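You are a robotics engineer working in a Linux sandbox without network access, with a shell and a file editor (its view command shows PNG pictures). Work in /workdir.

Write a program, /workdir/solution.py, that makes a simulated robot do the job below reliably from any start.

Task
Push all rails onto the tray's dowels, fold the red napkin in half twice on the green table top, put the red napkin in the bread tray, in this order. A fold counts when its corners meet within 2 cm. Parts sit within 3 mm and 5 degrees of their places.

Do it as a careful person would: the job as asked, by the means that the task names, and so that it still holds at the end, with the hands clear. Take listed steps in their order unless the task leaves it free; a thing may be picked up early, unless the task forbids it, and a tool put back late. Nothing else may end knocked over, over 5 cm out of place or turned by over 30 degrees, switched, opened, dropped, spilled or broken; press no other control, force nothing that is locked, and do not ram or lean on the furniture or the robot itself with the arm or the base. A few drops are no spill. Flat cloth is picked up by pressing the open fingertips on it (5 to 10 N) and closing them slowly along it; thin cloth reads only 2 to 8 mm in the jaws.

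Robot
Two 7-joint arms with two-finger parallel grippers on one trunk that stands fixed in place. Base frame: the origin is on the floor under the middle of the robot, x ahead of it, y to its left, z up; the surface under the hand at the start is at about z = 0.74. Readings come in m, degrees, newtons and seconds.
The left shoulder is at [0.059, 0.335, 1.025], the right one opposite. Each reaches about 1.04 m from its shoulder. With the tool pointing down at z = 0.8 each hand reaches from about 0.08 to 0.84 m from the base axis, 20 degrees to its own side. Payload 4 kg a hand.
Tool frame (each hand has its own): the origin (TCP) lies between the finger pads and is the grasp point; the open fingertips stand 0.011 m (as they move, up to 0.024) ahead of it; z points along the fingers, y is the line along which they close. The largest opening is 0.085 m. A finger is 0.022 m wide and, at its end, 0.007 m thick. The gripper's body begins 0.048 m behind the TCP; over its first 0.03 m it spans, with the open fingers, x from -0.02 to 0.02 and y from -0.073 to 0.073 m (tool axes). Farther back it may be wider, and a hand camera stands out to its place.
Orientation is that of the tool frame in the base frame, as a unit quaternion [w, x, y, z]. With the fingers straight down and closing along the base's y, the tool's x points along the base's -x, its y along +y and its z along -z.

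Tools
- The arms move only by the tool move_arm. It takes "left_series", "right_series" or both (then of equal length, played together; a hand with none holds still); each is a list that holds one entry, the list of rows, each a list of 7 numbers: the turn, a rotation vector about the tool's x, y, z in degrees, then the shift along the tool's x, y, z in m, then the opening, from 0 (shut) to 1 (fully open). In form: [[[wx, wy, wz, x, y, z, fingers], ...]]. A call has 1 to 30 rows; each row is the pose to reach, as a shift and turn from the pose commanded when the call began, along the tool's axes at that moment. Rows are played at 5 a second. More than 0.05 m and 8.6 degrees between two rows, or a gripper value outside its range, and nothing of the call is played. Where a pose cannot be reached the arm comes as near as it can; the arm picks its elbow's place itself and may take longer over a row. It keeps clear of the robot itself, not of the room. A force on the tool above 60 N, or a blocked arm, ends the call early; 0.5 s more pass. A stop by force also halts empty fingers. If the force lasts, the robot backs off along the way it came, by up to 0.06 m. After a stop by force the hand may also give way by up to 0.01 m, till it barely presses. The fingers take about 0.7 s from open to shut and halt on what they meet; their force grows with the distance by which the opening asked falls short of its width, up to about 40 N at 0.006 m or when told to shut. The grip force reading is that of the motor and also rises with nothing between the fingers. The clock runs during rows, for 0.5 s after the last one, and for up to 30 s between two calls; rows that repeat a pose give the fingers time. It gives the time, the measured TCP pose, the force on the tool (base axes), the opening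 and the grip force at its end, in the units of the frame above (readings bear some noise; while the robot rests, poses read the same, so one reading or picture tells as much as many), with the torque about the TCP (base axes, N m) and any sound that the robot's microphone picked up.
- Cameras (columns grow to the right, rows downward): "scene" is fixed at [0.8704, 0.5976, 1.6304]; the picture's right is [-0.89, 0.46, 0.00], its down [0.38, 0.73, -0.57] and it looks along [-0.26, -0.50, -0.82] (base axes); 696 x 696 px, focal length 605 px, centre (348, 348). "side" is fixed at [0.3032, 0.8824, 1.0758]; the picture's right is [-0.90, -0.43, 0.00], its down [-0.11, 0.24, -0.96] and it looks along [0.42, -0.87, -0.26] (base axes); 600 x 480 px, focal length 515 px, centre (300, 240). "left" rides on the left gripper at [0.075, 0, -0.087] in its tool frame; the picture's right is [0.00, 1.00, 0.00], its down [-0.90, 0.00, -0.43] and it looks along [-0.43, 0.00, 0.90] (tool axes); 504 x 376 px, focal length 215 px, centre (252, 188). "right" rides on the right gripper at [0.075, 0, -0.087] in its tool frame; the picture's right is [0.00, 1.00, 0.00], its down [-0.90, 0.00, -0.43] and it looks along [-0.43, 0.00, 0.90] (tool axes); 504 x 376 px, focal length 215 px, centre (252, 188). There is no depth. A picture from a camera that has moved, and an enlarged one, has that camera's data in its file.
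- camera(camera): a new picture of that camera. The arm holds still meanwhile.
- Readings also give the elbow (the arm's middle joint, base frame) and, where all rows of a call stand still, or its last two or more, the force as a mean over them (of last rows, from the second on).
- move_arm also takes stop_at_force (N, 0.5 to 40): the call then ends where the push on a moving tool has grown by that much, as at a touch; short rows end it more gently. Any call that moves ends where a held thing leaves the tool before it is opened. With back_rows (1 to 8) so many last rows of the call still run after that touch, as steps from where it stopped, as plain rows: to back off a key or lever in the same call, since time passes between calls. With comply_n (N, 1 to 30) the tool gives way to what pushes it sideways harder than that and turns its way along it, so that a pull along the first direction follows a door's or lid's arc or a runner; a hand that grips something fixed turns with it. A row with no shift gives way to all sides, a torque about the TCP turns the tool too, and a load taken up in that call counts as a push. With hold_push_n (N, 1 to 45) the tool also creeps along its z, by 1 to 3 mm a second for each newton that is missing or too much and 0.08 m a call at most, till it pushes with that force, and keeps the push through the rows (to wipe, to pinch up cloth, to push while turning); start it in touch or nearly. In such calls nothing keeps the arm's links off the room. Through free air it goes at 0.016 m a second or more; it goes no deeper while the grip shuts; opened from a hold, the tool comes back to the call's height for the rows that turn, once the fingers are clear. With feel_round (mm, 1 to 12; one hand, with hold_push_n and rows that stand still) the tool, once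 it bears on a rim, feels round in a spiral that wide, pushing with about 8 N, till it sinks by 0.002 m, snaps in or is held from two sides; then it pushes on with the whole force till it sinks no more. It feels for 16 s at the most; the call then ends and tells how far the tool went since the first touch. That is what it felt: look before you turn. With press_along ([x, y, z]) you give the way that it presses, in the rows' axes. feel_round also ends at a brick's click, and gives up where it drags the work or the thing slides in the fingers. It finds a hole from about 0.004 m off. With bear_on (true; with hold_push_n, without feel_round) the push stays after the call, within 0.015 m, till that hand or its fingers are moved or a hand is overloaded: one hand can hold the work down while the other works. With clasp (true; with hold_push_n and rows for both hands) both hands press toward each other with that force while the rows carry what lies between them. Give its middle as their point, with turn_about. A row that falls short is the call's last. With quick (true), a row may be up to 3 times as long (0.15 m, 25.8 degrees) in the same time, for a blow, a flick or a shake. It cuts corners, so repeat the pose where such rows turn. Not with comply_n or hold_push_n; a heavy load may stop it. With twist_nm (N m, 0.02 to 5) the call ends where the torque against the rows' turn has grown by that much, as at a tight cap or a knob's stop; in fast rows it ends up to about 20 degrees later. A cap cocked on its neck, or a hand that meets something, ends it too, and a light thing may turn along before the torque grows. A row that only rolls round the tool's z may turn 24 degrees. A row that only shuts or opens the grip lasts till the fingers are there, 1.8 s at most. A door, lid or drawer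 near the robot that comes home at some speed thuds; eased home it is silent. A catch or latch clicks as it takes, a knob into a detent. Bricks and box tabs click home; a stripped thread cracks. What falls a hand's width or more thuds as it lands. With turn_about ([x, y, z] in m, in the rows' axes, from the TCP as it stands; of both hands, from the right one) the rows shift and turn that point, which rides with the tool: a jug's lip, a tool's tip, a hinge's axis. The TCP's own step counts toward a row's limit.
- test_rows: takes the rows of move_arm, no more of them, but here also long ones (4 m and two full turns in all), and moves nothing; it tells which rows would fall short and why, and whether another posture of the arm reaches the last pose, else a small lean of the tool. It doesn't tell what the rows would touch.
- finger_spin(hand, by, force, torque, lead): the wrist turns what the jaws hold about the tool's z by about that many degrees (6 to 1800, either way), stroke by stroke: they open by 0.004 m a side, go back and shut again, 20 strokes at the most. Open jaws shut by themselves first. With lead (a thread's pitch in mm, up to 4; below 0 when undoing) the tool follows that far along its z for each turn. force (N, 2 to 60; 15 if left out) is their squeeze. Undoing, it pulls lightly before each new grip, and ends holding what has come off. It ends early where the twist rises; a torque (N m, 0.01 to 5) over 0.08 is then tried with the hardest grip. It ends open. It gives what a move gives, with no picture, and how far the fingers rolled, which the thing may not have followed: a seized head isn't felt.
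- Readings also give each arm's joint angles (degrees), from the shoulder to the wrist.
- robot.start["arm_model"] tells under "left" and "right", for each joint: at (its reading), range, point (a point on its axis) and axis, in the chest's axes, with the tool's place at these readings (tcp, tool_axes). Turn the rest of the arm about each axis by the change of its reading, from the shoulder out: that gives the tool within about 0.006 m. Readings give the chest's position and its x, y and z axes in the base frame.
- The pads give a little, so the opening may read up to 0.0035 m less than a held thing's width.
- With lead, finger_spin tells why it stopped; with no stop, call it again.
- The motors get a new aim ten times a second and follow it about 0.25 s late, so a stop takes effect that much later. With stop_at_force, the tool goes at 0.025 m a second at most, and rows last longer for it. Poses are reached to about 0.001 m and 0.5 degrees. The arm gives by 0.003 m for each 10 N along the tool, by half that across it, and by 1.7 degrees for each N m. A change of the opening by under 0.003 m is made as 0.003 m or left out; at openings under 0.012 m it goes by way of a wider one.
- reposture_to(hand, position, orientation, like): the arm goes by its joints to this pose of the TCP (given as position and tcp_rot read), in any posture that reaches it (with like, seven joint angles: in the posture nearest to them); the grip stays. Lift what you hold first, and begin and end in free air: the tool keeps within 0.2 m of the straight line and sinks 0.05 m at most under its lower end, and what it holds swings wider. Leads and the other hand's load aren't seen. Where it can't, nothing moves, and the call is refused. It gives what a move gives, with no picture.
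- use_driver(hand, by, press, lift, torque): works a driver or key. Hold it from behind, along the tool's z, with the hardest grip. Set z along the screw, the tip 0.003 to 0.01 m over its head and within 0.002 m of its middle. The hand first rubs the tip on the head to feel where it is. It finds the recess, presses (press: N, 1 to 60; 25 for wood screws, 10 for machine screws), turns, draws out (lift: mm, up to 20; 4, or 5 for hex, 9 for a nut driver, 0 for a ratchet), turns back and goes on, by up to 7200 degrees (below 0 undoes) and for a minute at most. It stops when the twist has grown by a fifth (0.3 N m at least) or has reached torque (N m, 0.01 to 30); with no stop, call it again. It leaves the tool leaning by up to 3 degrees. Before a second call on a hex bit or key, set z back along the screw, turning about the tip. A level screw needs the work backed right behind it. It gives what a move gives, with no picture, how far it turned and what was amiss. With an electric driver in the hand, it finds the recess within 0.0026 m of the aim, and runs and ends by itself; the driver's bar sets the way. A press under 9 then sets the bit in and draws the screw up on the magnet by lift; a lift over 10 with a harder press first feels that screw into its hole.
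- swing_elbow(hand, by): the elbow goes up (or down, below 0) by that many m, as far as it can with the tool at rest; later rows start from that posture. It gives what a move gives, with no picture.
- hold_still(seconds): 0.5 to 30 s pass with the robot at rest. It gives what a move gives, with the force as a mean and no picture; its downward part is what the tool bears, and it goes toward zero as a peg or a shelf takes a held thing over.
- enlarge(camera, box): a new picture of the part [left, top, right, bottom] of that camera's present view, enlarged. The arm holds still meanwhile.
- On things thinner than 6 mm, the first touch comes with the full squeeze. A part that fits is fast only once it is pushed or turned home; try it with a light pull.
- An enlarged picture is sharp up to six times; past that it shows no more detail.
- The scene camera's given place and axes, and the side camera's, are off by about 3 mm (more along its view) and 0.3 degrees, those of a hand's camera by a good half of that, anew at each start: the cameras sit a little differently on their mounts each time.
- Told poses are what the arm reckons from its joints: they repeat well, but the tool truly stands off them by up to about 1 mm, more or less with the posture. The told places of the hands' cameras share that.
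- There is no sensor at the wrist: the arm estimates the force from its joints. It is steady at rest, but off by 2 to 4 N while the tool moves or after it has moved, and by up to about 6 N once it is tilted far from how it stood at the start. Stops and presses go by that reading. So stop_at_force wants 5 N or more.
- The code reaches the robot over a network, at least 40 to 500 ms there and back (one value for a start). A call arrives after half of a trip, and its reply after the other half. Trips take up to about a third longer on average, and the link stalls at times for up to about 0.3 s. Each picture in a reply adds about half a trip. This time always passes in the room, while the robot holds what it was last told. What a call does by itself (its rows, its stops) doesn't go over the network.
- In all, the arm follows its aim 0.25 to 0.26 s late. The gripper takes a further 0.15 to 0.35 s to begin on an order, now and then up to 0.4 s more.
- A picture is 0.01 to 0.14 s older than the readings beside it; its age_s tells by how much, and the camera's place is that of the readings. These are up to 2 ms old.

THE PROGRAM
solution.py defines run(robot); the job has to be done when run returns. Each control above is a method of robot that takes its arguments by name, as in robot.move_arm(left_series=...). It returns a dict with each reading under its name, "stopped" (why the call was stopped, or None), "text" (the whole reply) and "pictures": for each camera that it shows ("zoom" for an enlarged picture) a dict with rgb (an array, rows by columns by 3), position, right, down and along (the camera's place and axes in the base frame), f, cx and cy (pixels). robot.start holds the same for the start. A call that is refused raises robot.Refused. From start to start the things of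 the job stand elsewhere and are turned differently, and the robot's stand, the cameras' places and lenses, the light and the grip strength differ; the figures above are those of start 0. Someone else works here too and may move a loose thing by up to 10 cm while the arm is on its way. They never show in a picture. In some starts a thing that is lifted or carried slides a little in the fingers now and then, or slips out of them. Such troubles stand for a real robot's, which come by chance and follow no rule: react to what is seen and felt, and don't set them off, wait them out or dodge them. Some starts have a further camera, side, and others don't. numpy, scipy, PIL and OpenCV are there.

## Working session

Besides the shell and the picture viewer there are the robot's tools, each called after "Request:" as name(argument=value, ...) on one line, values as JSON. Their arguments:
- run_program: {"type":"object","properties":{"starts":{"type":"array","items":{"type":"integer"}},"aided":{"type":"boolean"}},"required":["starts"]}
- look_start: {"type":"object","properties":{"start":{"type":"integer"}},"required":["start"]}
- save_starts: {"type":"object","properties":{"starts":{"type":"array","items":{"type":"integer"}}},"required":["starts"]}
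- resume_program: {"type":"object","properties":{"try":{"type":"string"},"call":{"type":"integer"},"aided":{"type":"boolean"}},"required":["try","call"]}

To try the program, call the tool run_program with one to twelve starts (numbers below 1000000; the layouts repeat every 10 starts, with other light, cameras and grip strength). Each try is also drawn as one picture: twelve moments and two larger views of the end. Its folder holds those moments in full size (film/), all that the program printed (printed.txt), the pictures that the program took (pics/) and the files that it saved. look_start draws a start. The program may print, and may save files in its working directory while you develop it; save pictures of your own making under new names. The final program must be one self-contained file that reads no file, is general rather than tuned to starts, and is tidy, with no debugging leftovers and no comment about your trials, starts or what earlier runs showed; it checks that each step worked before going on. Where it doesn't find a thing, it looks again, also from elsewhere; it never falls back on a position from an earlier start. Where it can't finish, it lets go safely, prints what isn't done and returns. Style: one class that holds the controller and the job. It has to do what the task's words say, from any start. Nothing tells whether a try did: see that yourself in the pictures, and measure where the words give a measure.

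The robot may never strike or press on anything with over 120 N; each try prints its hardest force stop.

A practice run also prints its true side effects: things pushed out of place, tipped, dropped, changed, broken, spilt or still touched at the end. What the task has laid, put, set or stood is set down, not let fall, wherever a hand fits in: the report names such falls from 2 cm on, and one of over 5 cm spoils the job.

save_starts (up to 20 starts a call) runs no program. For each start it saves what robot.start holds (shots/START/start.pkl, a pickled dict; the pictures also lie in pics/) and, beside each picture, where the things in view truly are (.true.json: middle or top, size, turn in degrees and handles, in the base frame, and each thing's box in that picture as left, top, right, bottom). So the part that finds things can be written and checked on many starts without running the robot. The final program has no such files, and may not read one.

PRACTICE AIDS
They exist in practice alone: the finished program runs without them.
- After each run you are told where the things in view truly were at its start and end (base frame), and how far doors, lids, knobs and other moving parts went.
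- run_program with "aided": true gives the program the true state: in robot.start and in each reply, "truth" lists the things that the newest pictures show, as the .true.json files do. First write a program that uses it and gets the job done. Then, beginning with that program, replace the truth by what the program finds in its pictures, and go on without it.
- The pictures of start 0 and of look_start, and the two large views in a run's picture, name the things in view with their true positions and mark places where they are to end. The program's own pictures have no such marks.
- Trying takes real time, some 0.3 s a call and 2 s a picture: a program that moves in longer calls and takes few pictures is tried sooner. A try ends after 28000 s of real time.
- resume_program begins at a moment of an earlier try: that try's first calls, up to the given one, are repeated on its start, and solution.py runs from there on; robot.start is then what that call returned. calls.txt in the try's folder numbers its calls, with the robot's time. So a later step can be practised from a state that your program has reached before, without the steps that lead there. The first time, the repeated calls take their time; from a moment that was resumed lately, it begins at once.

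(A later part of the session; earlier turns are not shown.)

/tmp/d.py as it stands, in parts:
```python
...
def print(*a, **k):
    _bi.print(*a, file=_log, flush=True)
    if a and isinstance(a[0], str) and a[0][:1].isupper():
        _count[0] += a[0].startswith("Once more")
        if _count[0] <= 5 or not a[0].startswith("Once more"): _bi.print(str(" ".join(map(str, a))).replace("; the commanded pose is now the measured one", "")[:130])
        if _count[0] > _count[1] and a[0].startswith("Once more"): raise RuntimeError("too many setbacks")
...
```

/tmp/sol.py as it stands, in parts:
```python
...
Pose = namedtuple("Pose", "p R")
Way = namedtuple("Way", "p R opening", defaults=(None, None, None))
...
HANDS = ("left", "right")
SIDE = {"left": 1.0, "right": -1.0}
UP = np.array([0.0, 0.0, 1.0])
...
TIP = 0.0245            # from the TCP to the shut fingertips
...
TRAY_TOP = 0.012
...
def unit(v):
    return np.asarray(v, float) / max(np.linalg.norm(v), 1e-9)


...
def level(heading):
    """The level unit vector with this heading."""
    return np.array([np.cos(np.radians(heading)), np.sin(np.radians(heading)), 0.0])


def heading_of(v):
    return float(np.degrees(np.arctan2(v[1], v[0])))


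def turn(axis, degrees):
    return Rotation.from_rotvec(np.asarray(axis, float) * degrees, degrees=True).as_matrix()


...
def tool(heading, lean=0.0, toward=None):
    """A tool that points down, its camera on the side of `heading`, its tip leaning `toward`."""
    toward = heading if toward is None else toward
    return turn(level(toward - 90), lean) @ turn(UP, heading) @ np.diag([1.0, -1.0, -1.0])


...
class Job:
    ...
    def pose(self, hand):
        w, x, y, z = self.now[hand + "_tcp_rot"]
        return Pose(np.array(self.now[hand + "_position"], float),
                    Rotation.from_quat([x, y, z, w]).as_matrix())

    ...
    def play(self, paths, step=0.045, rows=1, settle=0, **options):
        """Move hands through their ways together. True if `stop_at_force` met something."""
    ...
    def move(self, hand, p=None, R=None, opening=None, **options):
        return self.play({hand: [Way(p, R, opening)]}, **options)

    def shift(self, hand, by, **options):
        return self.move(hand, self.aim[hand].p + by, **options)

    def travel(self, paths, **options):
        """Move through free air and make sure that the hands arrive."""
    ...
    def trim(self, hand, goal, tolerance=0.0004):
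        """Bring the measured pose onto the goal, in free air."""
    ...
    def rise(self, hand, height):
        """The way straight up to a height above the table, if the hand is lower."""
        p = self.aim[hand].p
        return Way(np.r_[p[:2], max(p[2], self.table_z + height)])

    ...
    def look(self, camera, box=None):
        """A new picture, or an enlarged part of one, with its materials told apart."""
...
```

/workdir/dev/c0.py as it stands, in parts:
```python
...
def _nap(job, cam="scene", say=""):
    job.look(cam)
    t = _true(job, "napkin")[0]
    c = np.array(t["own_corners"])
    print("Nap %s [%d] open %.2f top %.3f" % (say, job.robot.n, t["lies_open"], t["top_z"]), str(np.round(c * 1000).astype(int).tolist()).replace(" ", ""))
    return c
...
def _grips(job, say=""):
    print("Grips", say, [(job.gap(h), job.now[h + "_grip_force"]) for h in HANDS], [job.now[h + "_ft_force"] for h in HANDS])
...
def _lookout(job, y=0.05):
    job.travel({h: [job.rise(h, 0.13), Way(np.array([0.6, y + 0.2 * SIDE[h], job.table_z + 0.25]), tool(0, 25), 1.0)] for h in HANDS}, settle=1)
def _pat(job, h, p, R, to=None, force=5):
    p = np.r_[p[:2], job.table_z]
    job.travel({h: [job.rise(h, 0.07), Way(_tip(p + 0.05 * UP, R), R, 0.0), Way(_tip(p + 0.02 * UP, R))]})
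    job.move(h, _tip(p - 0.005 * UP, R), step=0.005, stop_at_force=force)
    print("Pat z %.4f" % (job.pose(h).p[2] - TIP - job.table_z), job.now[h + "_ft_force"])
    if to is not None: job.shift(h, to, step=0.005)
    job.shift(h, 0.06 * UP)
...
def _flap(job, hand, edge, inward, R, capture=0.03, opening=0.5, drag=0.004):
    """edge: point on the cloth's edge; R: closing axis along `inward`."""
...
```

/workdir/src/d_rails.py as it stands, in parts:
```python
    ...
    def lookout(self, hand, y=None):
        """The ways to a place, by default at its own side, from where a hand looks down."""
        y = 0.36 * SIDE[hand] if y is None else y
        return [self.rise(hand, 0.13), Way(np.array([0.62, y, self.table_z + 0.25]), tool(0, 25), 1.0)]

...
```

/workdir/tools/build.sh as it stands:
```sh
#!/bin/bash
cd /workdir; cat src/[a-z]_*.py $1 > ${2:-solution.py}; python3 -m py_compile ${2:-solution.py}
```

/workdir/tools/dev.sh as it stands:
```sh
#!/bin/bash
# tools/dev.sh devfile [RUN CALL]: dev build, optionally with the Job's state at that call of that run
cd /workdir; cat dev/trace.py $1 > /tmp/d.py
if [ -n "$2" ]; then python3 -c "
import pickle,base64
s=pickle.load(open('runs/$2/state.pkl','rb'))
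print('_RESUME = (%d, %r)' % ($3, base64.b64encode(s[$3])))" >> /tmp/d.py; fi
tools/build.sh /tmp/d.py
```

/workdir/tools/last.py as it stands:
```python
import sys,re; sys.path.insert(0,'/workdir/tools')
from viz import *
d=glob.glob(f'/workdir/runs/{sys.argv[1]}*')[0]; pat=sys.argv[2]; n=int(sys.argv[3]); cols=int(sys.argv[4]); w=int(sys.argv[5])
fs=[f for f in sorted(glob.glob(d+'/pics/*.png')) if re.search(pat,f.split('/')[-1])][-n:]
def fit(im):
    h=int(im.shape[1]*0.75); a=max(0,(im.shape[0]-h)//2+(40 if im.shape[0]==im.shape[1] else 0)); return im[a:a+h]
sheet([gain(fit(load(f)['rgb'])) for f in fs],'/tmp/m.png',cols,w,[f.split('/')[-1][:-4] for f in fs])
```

View /tmp/m.png

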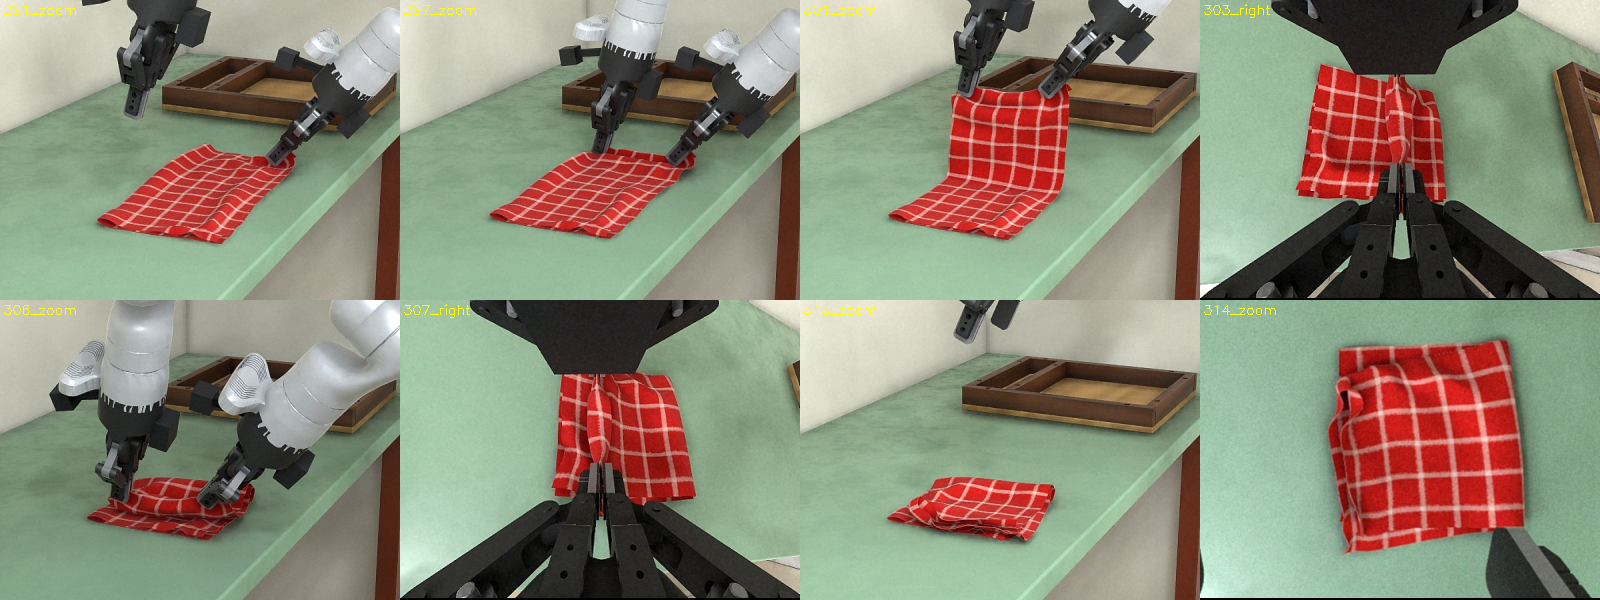

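```bash
cd /workdir
cat > dev/c3.py <<'E'
def _main(job):
    z = job.table_z
    c = _nap(job, say="start")
    _pat(job, "right", c[2] + 0.03 * level(45), tool(-135), to=np.array([0.015, -0.007, 0])); c = _nap(job, say="drag right in")
    _pat(job, "left", c[3] + 0.03 * level(-45), tool(135), to=np.array([-0.012, 0.0, 0])); c = _nap(job, say="drag left out")
    for h, k, hd, H in (("left", 3, 135, 0.005), ("right", 2, -135, 0.008)):
        p = np.r_[(c[k] - 0.08 * level(hd))[:2], z + TIP + H]
        job.travel({h: [Way(p + 0.04 * UP), Way(p)]}, settle=2); job.trim(h, Pose(p, tool(hd)))
        job.shift(h, 0.1 * level(hd), step=0.02); job.shift(h, 0.06 * UP - 0.06 * level(hd)); c = _nap(job, say="stroke " + h)
    job.look("left", [126, 40, 378, 228]); job.look("right", [126, 40, 378, 228]); job.look("side", _SB)
E
cat dev/c0.py dev/c3.py > /tmp/e.py; tools/dev.sh /tmp/e.py 029_start5 243
```

```text
(no output)
```

Request:
resume_program(try="029_start5", call=243, aided=true)

```text
start 5: the program ran to its end; ended at 373 s after 27 calls; force stops 0; side effects: none; picture: runs/031_start5/film.png
truly, at the start (base frame, m): short tray rail middle [0.709, 0.079, 0.755], turned 175.0 degrees; short tray rail middle [0.717, 0.154, 0.755], turned 12.0 degrees; short tray rail middle [0.645, 0.233, 0.755], turned 3.0 degrees; long tray rail middle [0.736, 0.31, 0.755], turned -7.0 degrees; long tray rail middle [0.739, 0.38, 0.755], turned 176.0 degrees; red napkin middle [0.696, -0.08, 0.758], its own corners [[0.727, -0.055, 0.741], [0.767, -0.117, 0.759], [0.688, -0.214, 0.741], [0.616, 0.012, 0.741]], 32% lying open; green table top top [0.77, -0.08, 0.74], turned -90.0 degrees; bread tray inside top [0.675, -0.415, 0.752], turned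 -90.0 degrees; bread tray middle [0.71, -0.415, 0.758], turned -90.0 degrees
truly, at the end (base frame, m): short tray rail middle [0.553, -0.417, 0.767], turned 90.0 degrees; short tray rail middle [0.864, -0.418, 0.767], turned -90.0 degrees; short tray rail middle [0.793, -0.418, 0.767], turned -90.0 degrees; long tray rail middle [0.708, -0.543, 0.767], turned 0.0 degrees; long tray rail middle [0.709, -0.291, 0.767], turned 180.0 degrees; red napkin middle [0.596, 0.107, 0.742], its own corners [[0.484, 0.244, 0.74], [0.569, -0.069, 0.741], [0.551, -0.066, 0.746], [0.485, 0.25, 0.739]], 50% lying open; green table top top [0.77, -0.08, 0.74], turned -90.0 degrees; bread tray inside top [0.673, -0.417, 0.752], turned -90.0 degrees; bread tray middle [0.708, -0.417, 0.758], turned -90.0 degrees
Nap start [244] open 0.49 top 0.754 [[555,201,741],[581,-118,741],[564,-111,749],[559,204,741]]
Pat z 0.0014 [0.4, -1.2, 1.7]
Nap drag right in [249] open 0.49 top 0.754 [[553,198,741],[595,-124,741],[578,-119,747],[557,200,742]]
Pat z 0.0017 [-0.5, 0.3, -0.5]
Nap drag left out [254] open 0.50 top 0.754 [[540,197,741],[595,-123,741],[578,-118,747],[544,200,741]]
Nap stroke left [261] open 0.50 top 0.754 [[484,244,740],[569,-69,741],[551,-66,747],[485,250,739]]
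Nap stroke right [267] open 0.50 top 0.754 [[484,244,740],[569,-69,741],[551,-66,746],[485,250,739]]
END call 270 t 372.2
```

```bash
cd /workdir; python3 tools/last.py 031 'zoom' 3 3 400
```

```text
(no output)
```

View /tmp/m.png

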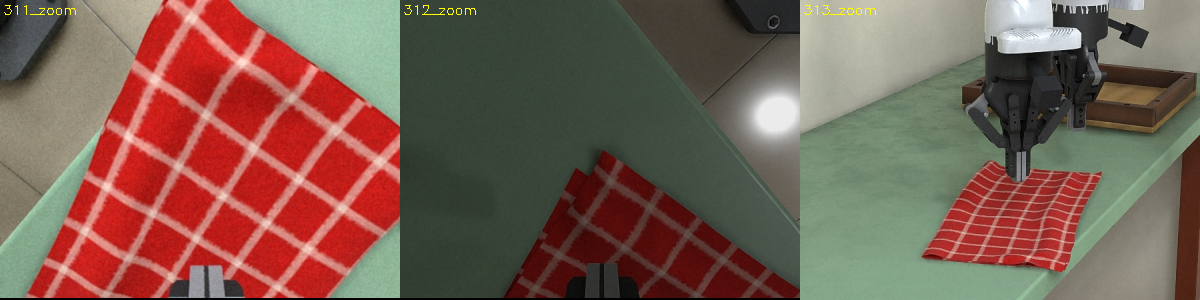

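```bash
cd /workdir
cat > dev/c3.py <<'E'
def _main(job):
    z = job.table_z
    c = _nap(job, say="start")
    for dx, dy in ((0.03, -0.045), (0.09, -0.04), (0.015, -0.018)):
        _pat(job, "left", c[0] + [dx, dy, 0], tool(0)); _nap(job, say="pat")
    job.travel({"left": job.lookout("left", 0.3)}); job.look("side", _SB)
    c = _nap(job); h = "right"; R = tool(0, 22)
    _flap(job, h, c[0] + [0.055, 0, 0], level(-90), R, 0.032)
    job.look("side", _SB); _nap(job, say="pinched")
    a = job.aim[h].p
    job.play({h: [Way(a + [0, -0.03, 0.06]), Way(a + [0, -0.1, 0.2])]}, step=0.03); job.look("side", [150, 100, 450, 325]); _grips(job); _nap(job, say="up")
    t = job.tray.p + [-0.035 - 0.02, 0, 0]; f = z + TRAY_TOP
    job.play({h: [Way(np.r_[t[:2] + [0, -0.085], f + 0.23], tool(0, 10)), Way(np.r_[t[:2] + [0, -0.08], f + 0.165])]}, step=0.04, settle=1); job.look("scene"); _nap(job, say="touch")
    job.play({h: [Way(np.r_[t[:2] + [0, -0.03], f + 0.13]), Way(np.r_[t[:2] + [0, 0.06], f + 0.045], turn([1, 0, 0], -25) @ tool(0, 10))]}, step=0.02, settle=1); _nap(job, say="down"); job.look(h)
    job.play({h: [Way(opening=0.4), Way(job.aim[h].p + [0, 0.015, 0.08])]}, rows=3)
    job.travel({h: [Way(np.r_[t[:2] + [-0.04, 0], z + 0.2], tool(0, 25), 1.0)]}); job.look(h); _nap(job, say="end")
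E
cat dev/c0.py dev/c3.py > /tmp/e.py; tools/dev.sh /tmp/e.py 030_start5 270
```

```text
(no output)
```

Request:
resume_program(try="030_start5", call=270, aided=true)

```text
start 5: the program ran to its end; ended at 433 s after 35 calls; force stops 0; side effects: none; picture: runs/032_start5/film.png
truly, at the start (base frame, m): short tray rail middle [0.709, 0.079, 0.755], turned 175.0 degrees; short tray rail middle [0.717, 0.154, 0.755], turned 12.0 degrees; short tray rail middle [0.645, 0.233, 0.755], turned 3.0 degrees; long tray rail middle [0.736, 0.31, 0.755], turned -7.0 degrees; long tray rail middle [0.739, 0.38, 0.755], turned 176.0 degrees; red napkin middle [0.696, -0.08, 0.758], its own corners [[0.727, -0.055, 0.741], [0.767, -0.117, 0.759], [0.688, -0.214, 0.741], [0.616, 0.012, 0.741]], 32% lying open; green table top top [0.77, -0.08, 0.74], turned -90.0 degrees; bread tray inside top [0.675, -0.415, 0.752], turned -90.0 degrees; bread tray middle [0.71, -0.415, 0.758], turned -90.0 degrees
truly, at the end (base frame, m): short tray rail middle [0.553, -0.417, 0.767], turned 90.0 degrees; short tray rail middle [0.864, -0.418, 0.767], turned -90.0 degrees; short tray rail middle [0.793, -0.418, 0.767], turned -90.0 degrees; long tray rail middle [0.708, -0.543, 0.767], turned 0.0 degrees; long tray rail middle [0.709, -0.291, 0.767], turned 180.0 degrees; red napkin middle [0.653, -0.412, 0.757], its own corners [[0.594, -0.331, 0.753], [0.599, -0.34, 0.766], [0.577, -0.321, 0.753], [0.596, -0.329, 0.753]], 25% lying open; green table top top [0.77, -0.08, 0.74], turned -90.0 degrees; bread tray inside top [0.673, -0.417, 0.752], turned -90.0 degrees; bread tray middle [0.708, -0.417, 0.758], turned -90.0 degrees
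Nap start [271] open 0.26 top 0.775 [[571,197,741],[567,182,762],[549,200,745],[578,202,741]]
Pat z 0.0024 [0.9, -0.3, 1.1]
Nap pat [275] open 0.26 top 0.775 [[572,197,741],[567,181,759],[548,198,748],[577,202,741]]
Pat z 0.0024 [-0.2, -0.2, -0.1]
Nap pat [279] open 0.26 top 0.774 [[572,197,741],[568,181,759],[549,198,748],[577,202,741]]
Pat z 0.0034 [-0.2, 0.7, 1.2]
Nap pat [283] open 0.26 top 0.772 [[572,196,741],[578,179,752],[549,200,743],[577,202,741]]
Nap  [286] open 0.26 top 0.772 [[572,196,741],[578,179,752],[549,200,743],[577,202,741]]
Flap right touch -0.0003 end 0.0013 gap 0.0041 grip 43.5 t 410.1
Nap pinched [291] open 0.24 top 0.775 [[583,194,741],[587,174,764],[565,201,741],[587,195,745]]
Grips  [(0.0848, 0.0), (0.0041, 43.1)] [[-0.6, -1.0, -1.0], [1.5, -1.2, 0.9]]
Nap up [294] open 0.08 top 0.967 [[584,90,933],[588,72,957],[565,97,934],[587,93,940]]
Nap touch [297] open 0.08 top 0.916 [[599,-474,892],[607,-493,914],[580,-469,896],[603,-473,900]]
Nap down [299] open 0.23 top 0.794 [[603,-344,760],[608,-350,790],[586,-335,760],[607,-338,769]]
Nap end [305] open 0.25 top 0.779 [[594,-331,753],[599,-340,766],[577,-321,753],[596,-329,753]]
END call 305 t 432.4
```

```bash
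cd /workdir; python3 tools/last.py 032 'zoom|right' 5 3 500
```

```text
(no output)
```

View /tmp/m.png

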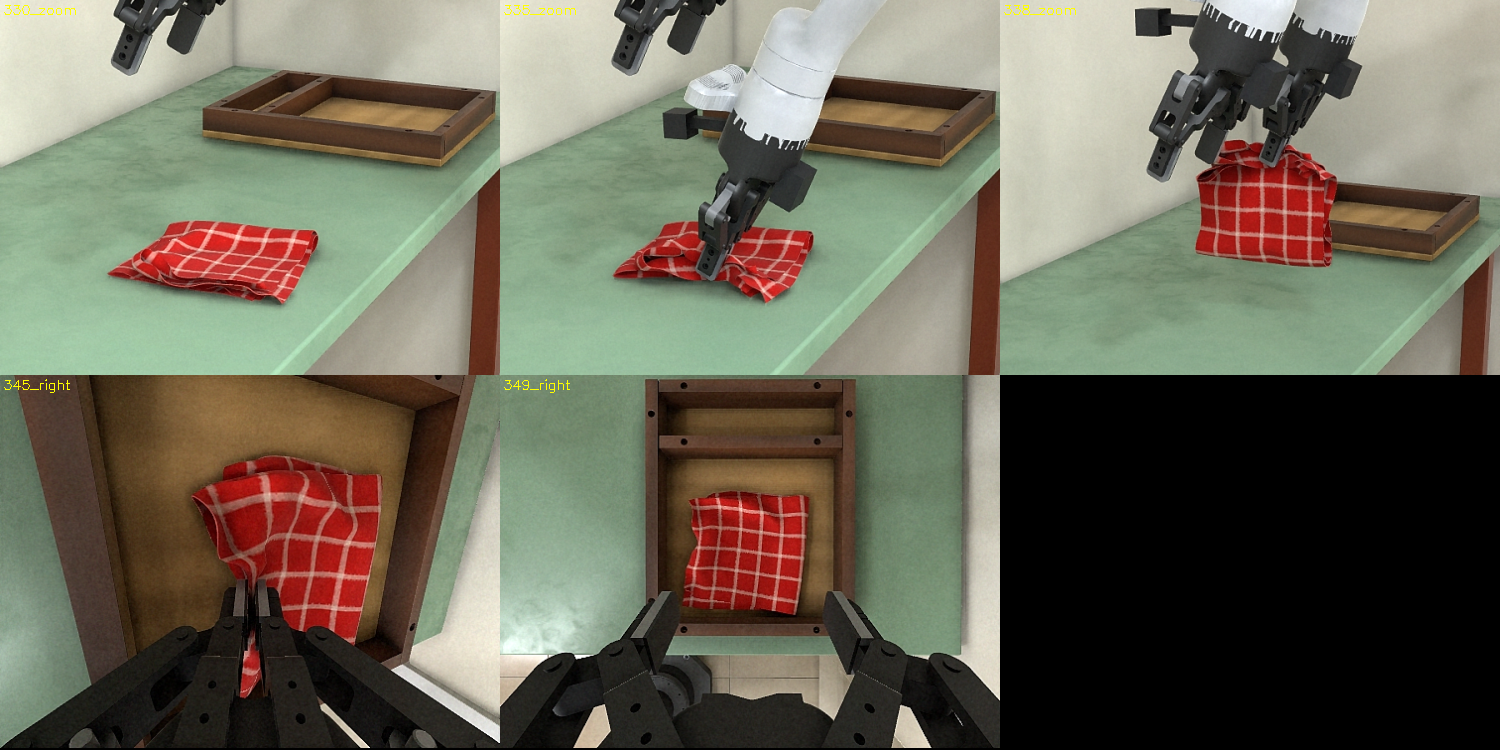

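```bash
cd /workdir
cat >> dev/c0.py <<'E'
def _scoopR(h, pitch, splay): return turn([0, -1, 0], pitch) @ tool(90 * SIDE[h], -splay)
def _slide(job, h, a, ha, b, hb, opening=1.0):
    z = job.table_z
    job.travel({h: [job.rise(h, 0.1), Way(np.r_[a[:2], z + 0.07], tool(ha), opening), Way(np.r_[a[:2], z + 0.035])]})
    job.move(h, np.r_[a[:2], z], step=0.005, stop_at_force=5)
    job.move(h, np.r_[b[:2], job.aim[h].p[2]], tool(hb), step=0.02, hold_push_n=4)
    print("Slid z %.4f" % (job.pose(h).p[2] - z), job.now[h + "_ft_force"], job.robot.t)
    job.shift(h, 0.07 * UP)
def _scoopfold(job, c, held, low, splay, inset=0.014, yc=None):
    z, ex = job.table_z, 0.51
    tips = dict(zip(HANDS, held))
    E = {h: np.array([ex - 0.002, tips[h][1] - SIDE[h] * inset, z + 0.005]) for h in HANDS}
    flap = {h: E[h][0] - tips[h][0] for h in HANDS}
    def way(h, e, pitch, op=None):
        R = _scoopR(h, pitch, splay); return Way(e - TIP * R[:, 2], R, op)
    zt = {h: _scoopR(h, 45, splay)[:, 2] for h in HANDS}
    job.travel({h: [job.rise(h, 0.12), way(h, E[h] - 0.1 * zt[h] + [0, 0.03 * SIDE[h], 0.02], 45, 0.75), way(h, E[h] - 0.06 * zt[h], 45)] for h in HANDS})
    job.play({h: [way(h, E[h], 45)] for h in HANDS}, step=0.02, settle=1); job.look("side", _SB); job.look("left")
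    job.play({h: [Way(opening=0.0)] for h in HANDS}, rows=4); _grips(job, "scooped " + str(flap)); _nap(job, say="scooped"); job.look("left")
    print("J", [np.round(job.now[h + "_joint angles"]) for h in HANDS])
    W = E["left"][1] - E["right"][1]; yc = (E["left"][1] + E["right"][1]) / 2 if yc is None else yc
    def at(x, dz, pitch): return {h: way(h, np.array([x, yc + SIDE[h] * W / 2, z + dz]), pitch) for h in HANDS}
    def go(*pts, **k): job.play({h: [at(*p)[h] for p in pts] for h in HANDS}, **k)
    go((0.5, 0.05, 45), (0.48, 0.32, 20), step=0.04); _nap(job, say="hung"); job.look("side")
    go((0.43, 0.31, 15), (0.43, 0.21, 15), (0.6, 0.14, 15), (0.77, 0.08, 25), step=0.035); c = _nap(job, say="laid"); job.look("side", _SB)
    x = low(c)[0][0]
    go((x + 0.16, 0.125, 30), (x + 0.075, 0.05, 45), step=0.025, settle=1); c = _nap(job, say="near"); job.look("left"); job.look("right")
    ends = dict(zip(HANDS, low(c)))
    along = unit((ends["left"] - ends["right"]) * [1, 1, 0]); out = np.cross(along, UP)
    mid = ends["left"] - inset * along - W / 2 * along
    G = {h: np.r_[(mid + SIDE[h] * W / 2 * along + (flap[h] + 0.002) * out)[:2], z + 0.017] for h in HANDS}
    job.play({h: [way(h, G[h], 50)] for h in HANDS}, step=0.015, settle=1); _nap(job, say="over"); job.look("side", _SB); job.look("left")
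    print("At", [np.round(job.pose(h).p + TIP * job.pose(h).R[:, 2], 3) for h in HANDS], G)
    job.play({h: [Way(opening=0.17)] for h in HANDS}, settle=1)
    job.play({h: [Way(job.aim[h].p + [-0.045, 0, 0.012]), Way(job.aim[h].p + [-0.06, 0.02 * SIDE[h], 0.08])] for h in HANDS}, step=0.015)
    _lookout(job, yc); c = _nap(job, say="fold"); job.look("side", _SB); job.look("left")
    return c
E
cat > dev/c3.py <<'E'
def _main(job):
    c = _nap(job, say="start")
    L, Rr = (c[0] + c[3]) / 2, (c[1] + c[2]) / 2
    along = unit((L - Rr) * [1, 1, 0]); out = np.cross(along, UP)
    mid = (L + Rr) / 2 + 0.075 * out
    job.travel({"left": job.lookout("left", 0.4)})
    _slide(job, "right", mid, heading_of(out), np.array([0.51 - 0.027 + 0.162, 0.03]), -90)
    c = _nap(job, say="turned"); job.look("side", _SB)
    near = c[1]
    def low(c): return [c[0], c[0] + 0.15 * np.cross(unit((c[0] - c[0] + [1, 0, 0])), UP)]
    _scoopfold(job, c, [near, near + [0, -0.145, 0]], low, 13)
E
cat dev/c0.py dev/c3.py > /tmp/e.py; tools/dev.sh /tmp/e.py 029_start5 243
```

```text
(no output)
```

Request:
resume_program(try="029_start5", call=243, aided=true)

```text
start 5: the program ran to its end; ended at 405 s after 36 calls; force stops 0; side effects: none; picture: runs/033_start5/film.png
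truly, at the start (base frame, m): short tray rail middle [0.709, 0.079, 0.755], turned 175.0 degrees; short tray rail middle [0.717, 0.154, 0.755], turned 12.0 degrees; short tray rail middle [0.645, 0.233, 0.755], turned 3.0 degrees; long tray rail middle [0.736, 0.31, 0.755], turned -7.0 degrees; long tray rail middle [0.739, 0.38, 0.755], turned 176.0 degrees; red napkin middle [0.696, -0.08, 0.758], its own corners [[0.727, -0.055, 0.741], [0.767, -0.117, 0.759], [0.688, -0.214, 0.741], [0.616, 0.012, 0.741]], 32% lying open; green table top top [0.77, -0.08, 0.74], turned -90.0 degrees; bread tray inside top [0.675, -0.415, 0.752], turned -90.0 degrees; bread tray middle [0.71, -0.415, 0.758], turned -90.0 degrees
truly, at the end (base frame, m): short tray rail middle [0.553, -0.417, 0.767], turned 90.0 degrees; short tray rail middle [0.864, -0.418, 0.767], turned -90.0 degrees; short tray rail middle [0.793, -0.418, 0.767], turned -90.0 degrees; long tray rail middle [0.708, -0.543, 0.767], turned 0.0 degrees; long tray rail middle [0.709, -0.291, 0.767], turned 180.0 degrees; red napkin middle [0.59, 0.014, 0.743], its own corners [[0.505, 0.084, 0.741], [0.528, 0.077, 0.743], [0.528, 0.104, 0.755], [0.497, 0.082, 0.741]], 27% lying open; green table top top [0.77, -0.08, 0.74], turned -90.0 degrees; bread tray inside top [0.673, -0.417, 0.752], turned -90.0 degrees; bread tray middle [0.708, -0.417, 0.758], turned -90.0 degrees
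Nap start [244] open 0.49 top 0.754 [[555,201,741],[581,-118,741],[564,-111,749],[559,204,741]]
Slid z 0.0123 [1.6, -0.6, 3.7] 362.0
Nap turned [250] open 0.48 top 0.754 [[799,115,741],[481,88,735],[487,106,750],[803,110,744]]
Grips scooped {'left': np.float64(0.027000000000000024), 'right': np.float64(0.027000000000000024)} [(0.006, 5.9), (0.002, 43.5)] 
Nap scooped [258] open 0.48 top 0.757 [[799,115,741],[496,85,744],[494,109,757],[803,109,744]]
J [array([ -6.,  89., -72., 136., -37., -96., -38.]), array([  74.,   59.,   41.,  135.,    8.,  -44., -153.])]
Nap hung [261] open 0.04 top 1.074 [[482,86,744],[480,82,1060],[481,109,1067],[486,84,741]]
Nap laid [264] open 0.42 top 0.834 [[505,83,741],[770,81,820],[773,107,829],[498,82,741]]
Nap near [267] open 0.30 top 0.801 [[505,83,741],[580,81,790],[577,108,797],[497,82,741]]
Nap over [271] open 0.27 top 0.768 [[505,83,741],[534,76,756],[531,103,763],[497,82,741]]
At [array([0.535, 0.069, 0.757]), array([ 0.534, -0.048,  0.758])] {'left': array([0.534, 0.069, 0.757]), 'right': array([ 0.534, 
Nap fold [277] open 0.27 top 0.758 [[505,84,741],[528,77,743],[528,104,755],[497,82,741]]
END call 279 t 404.3
```

```bash
cd /workdir; grep -E '^ +\[|^J' runs/033*/log.txt | cut -c1-300;  python3 tools/last.py 033 'zoom|right|left|side' 12 4 400
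```

```text
      [247] row 6 (right hand): touch 
      [252]  ['left hand out of reach, approached as far as the arm can: row 12 (row 12: joint 4 at its end (1 is at the shoulder); short by 0.01 m and 2.0 degrees)']
J [array([ -6.,  89., -72., 136., -37., -96., -38.]), array([  74.,   59.,   41.,  135.,    8.,  -44., -153.])]
```

View /tmp/m.png

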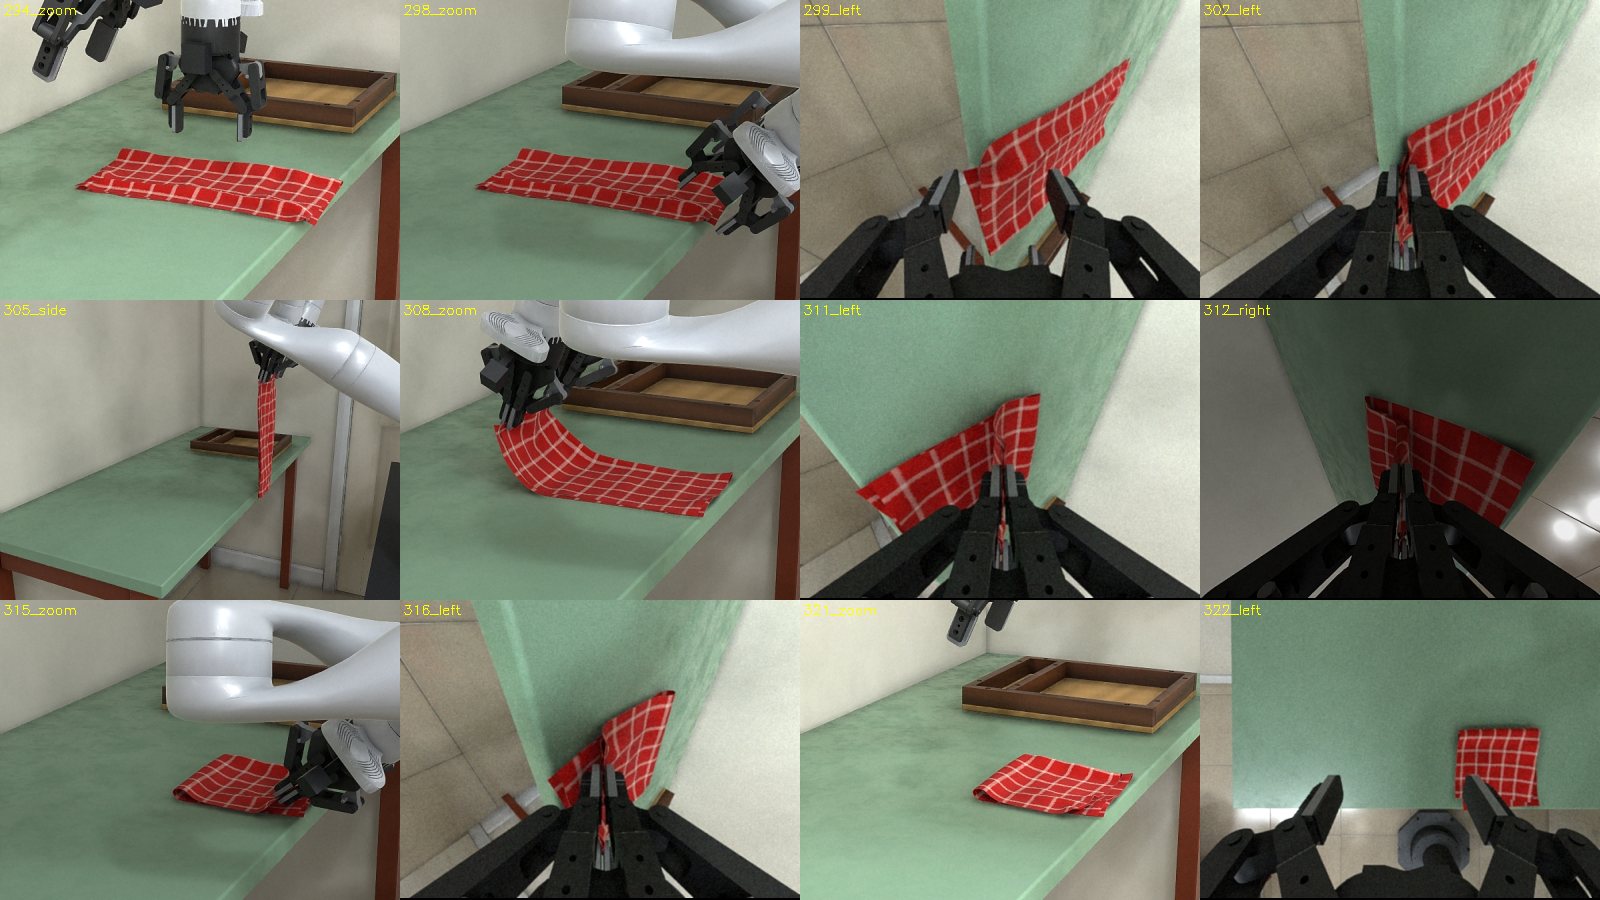

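```bash
cd /workdir
python3 - <<'E'
s=open('/workdir/dev/c0.py').read()
s=s[:s.index('def _scoopfold')]+'''
def _way(h, e, lean, splay, op=None):
    R = _scoopR(h, lean, splay); return Way(np.asarray(e, float) - TIP * R[:, 2], R, op)
def _scoop(job, ys, splay, lean=72):
    z, ex = job.table_z, 0.51
    E = {h: np.array([ex - 0.003, y, z + 0.003]) for h, y in ys.items()}
    job.travel({h: [job.rise(h, 0.12), _way(h, E[h] + [-0.03, 0.02 * SIDE[h], 0.12], 55, splay, 0.5), _way(h, E[h] + [-0.05, 0, 0.012], lean, splay)] for h in E})
    job.play({h: [_way(h, E[h], lean, splay)] for h in E}, step=0.02, settle=1); job.look("side", _SB)
    job.play({h: [Way(opening=0.0)] for h in E}, rows=3); _grips(job, "scooped"); _nap(job, say="scooped"); job.look(list(E)[0], [126, 90, 378, 278])
    print("Joints", [np.round(job.now[h + "_joint angles"]).astype(int).tolist() for h in E], [np.round(job.now[h + "_elbow"], 2).tolist() for h in E])
    return E
def _scoopfold(job, held, low, splay, inset=0.014):
    z = job.table_z
    tips = dict(zip(HANDS, held))
    E = _scoop(job, {h: tips[h][1] - SIDE[h] * inset for h in HANDS}, splay)
    flap = {h: E[h][0] - tips[h][0] for h in HANDS}
    W = E["left"][1] - E["right"][1]; yc = 0.0
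    def go(*pts, **k): job.play({h: [_way(h, [x, yc + SIDE[h] * W / 2, z + dz], lean, splay) for x, dz, lean in pts] for h in HANDS}, **k)
    go((0.51, 0.04, 60), (0.57, 0.2, 35), (0.55, 0.325, 25), step=0.04); _nap(job, say="hung"); job.look("side")
    go((0.58, 0.29, 25), (0.66, 0.24, 25), (0.79, 0.11, 35), step=0.035); c = _nap(job, say="laid"); job.look("side", _SB)
    x = low(c)[0][0]
    go((x + 0.15, 0.125, 35), (x + 0.075, 0.05, 45), step=0.025, settle=1); c = _nap(job, say="near"); job.look("left")
    ends = dict(zip(HANDS, low(c)))
    along = unit((ends["left"] - ends["right"]) * [1, 1, 0]); out = np.cross(along, UP)
    mid = ends["left"] - inset * along - W / 2 * along
    G = {h: np.r_[(mid + SIDE[h] * W / 2 * along + (flap[h] + 0.002) * out)[:2], z + 0.017] for h in HANDS}
    job.play({h: [_way(h, G[h], 50, splay)] for h in HANDS}, step=0.015, settle=1); _nap(job, say="over"); job.look("side", _SB)
    print("At", [np.round(job.pose(h).p + TIP * job.pose(h).R[:, 2], 3) for h in HANDS], flap)
    job.play({h: [Way(opening=0.17)] for h in HANDS}, settle=1)
    job.play({h: [Way(job.aim[h].p + [-0.045, 0, 0.012]), Way(job.aim[h].p + [-0.06, 0.02 * SIDE[h], 0.08])] for h in HANDS}, step=0.015)
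    _lookout(job, yc); c = _nap(job, say="fold"); job.look("side", _SB)
    return c
def _carry(job, c):
    z = job.table_z; h = "right"
    tip = c.mean(0); mid = tip + [0.075, -0.07, 0]
    _slide(job, h, mid, -90, np.array([0.51 - 0.028 + 0.075, -0.05]), -90)
    c = _nap(job, say="slid")
    E = _scoop(job, {h: c[:, 1].mean() - 0.045}, 0)[h]
    t = job.tray.p + [-0.035, 0.03, 0]; f = z + TRAY_TOP
    def go(*pts, **k): job.play({h: [_way(h, p, lean, 0) for p, lean in pts]}, **k)
    go((E + [0.005, 0, 0.04], 60), (E + [0.08, 0, 0.21], 20), step=0.035); job.look("side"); _nap(job, say="up")
    go(([t[0] + 0.085, t[1], f + 0.2], 15), ([t[0] + 0.085, t[1], f + 0.15], 15), step=0.04, settle=1)
    go(([t[0] + 0.04, t[1], f + 0.11], 20), ([t[0] - 0.045, t[1], f + 0.018], 35), step=0.02, settle=1); _nap(job, say="down"); job.look(h)
    job.move(h, opening=0.2, settle=1)
    job.shift(h, -0.07 * job.aim[h].R[:, 2], step=0.015)
    job.travel({h: [Way(np.r_[t[:2] + [-0.04, 0], z + 0.2], tool(0, 25), 1.0)]}); job.look(h); _nap(job, say="end")
'''
open('/workdir/dev/c0.py','w').write(s)
E
cat > dev/c3.py <<'E'
def _main(job):
    c = _nap(job, say="start")
    near = (c[1] + c[2]) / 2
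    def low(c): return [(c[0] + c[3]) / 2, (c[0] + c[3]) / 2 - [0, 0.15, 0]]
    c = _scoopfold(job, [near, near + [0, -0.15, 0]], low, 13)
    _carry(job, c)
E
cat dev/c0.py dev/c3.py > /tmp/e.py; tools/dev.sh /tmp/e.py 033_start5 251
```

```text
(no output)
```

Request:
resume_program(try="033_start5", call=251, aided=true)

```text
start 5: the program ran to its end; ended at 372 s after 4 calls; force stops 0; side effects: none; picture: runs/034_start5/film.png
truly, at the start (base frame, m): short tray rail middle [0.709, 0.079, 0.755], turned 175.0 degrees; short tray rail middle [0.717, 0.154, 0.755], turned 12.0 degrees; short tray rail middle [0.645, 0.233, 0.755], turned 3.0 degrees; long tray rail middle [0.736, 0.31, 0.755], turned -7.0 degrees; long tray rail middle [0.739, 0.38, 0.755], turned 176.0 degrees; red napkin middle [0.696, -0.08, 0.758], its own corners [[0.727, -0.055, 0.741], [0.767, -0.117, 0.759], [0.688, -0.214, 0.741], [0.616, 0.012, 0.741]], 32% lying open; green table top top [0.77, -0.08, 0.74], turned -90.0 degrees; bread tray inside top [0.675, -0.415, 0.752], turned -90.0 degrees; bread tray middle [0.71, -0.415, 0.758], turned -90.0 degrees
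truly, at the end (base frame, m): short tray rail middle [0.553, -0.417, 0.767], turned 90.0 degrees; short tray rail middle [0.864, -0.418, 0.767], turned -90.0 degrees; short tray rail middle [0.793, -0.418, 0.767], turned -90.0 degrees; long tray rail middle [0.708, -0.543, 0.767], turned 0.0 degrees; long tray rail middle [0.709, -0.291, 0.767], turned 180.0 degrees; red napkin middle [0.646, 0.029, 0.742], its own corners [[0.799, 0.115, 0.741], [0.481, 0.088, 0.735], [0.487, 0.106, 0.75], [0.803, 0.11, 0.744]], 48% lying open; green table top top [0.77, -0.08, 0.74], turned -90.0 degrees; bread tray inside top [0.673, -0.417, 0.752], turned -90.0 degrees
Nap start [252] open 0.48 top 0.754 [[799,115,741],[481,88,735],[487,106,750],[803,110,744]]
Crash etback("the %s hand does not get to its place" % " and ".join(paths))
<run_path>.Setback: the left and right hand does not g
END call 255 t 372.2
```

```bash
cd /workdir; grep -E '^ +\[|^J' runs/034*/log.txt | cut -c1-300;  python3 tools/last.py 034 'zoom|right|left|side' 12 4 400
```

```text
      [253]  ['left hand out of reach, approached as far as the arm can: row 13 (row 13: joint 4 at its end (1 is at the shoulder); short by 0.008 m and 2.0 degrees)']
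      [254]  ['left hand out of reach, approached as far as the arm can: row 1 (row 1: joint 4 at its end (1 is at the shoulder); short by 0.037 m and 6.0 degrees)']
      [255]  ['left hand out of reach, approached as far as the arm can: row 1 (row 1: joint 4 at its end (1 is at the shoulder); short by 0.037 m and 6.0 degrees)']
```

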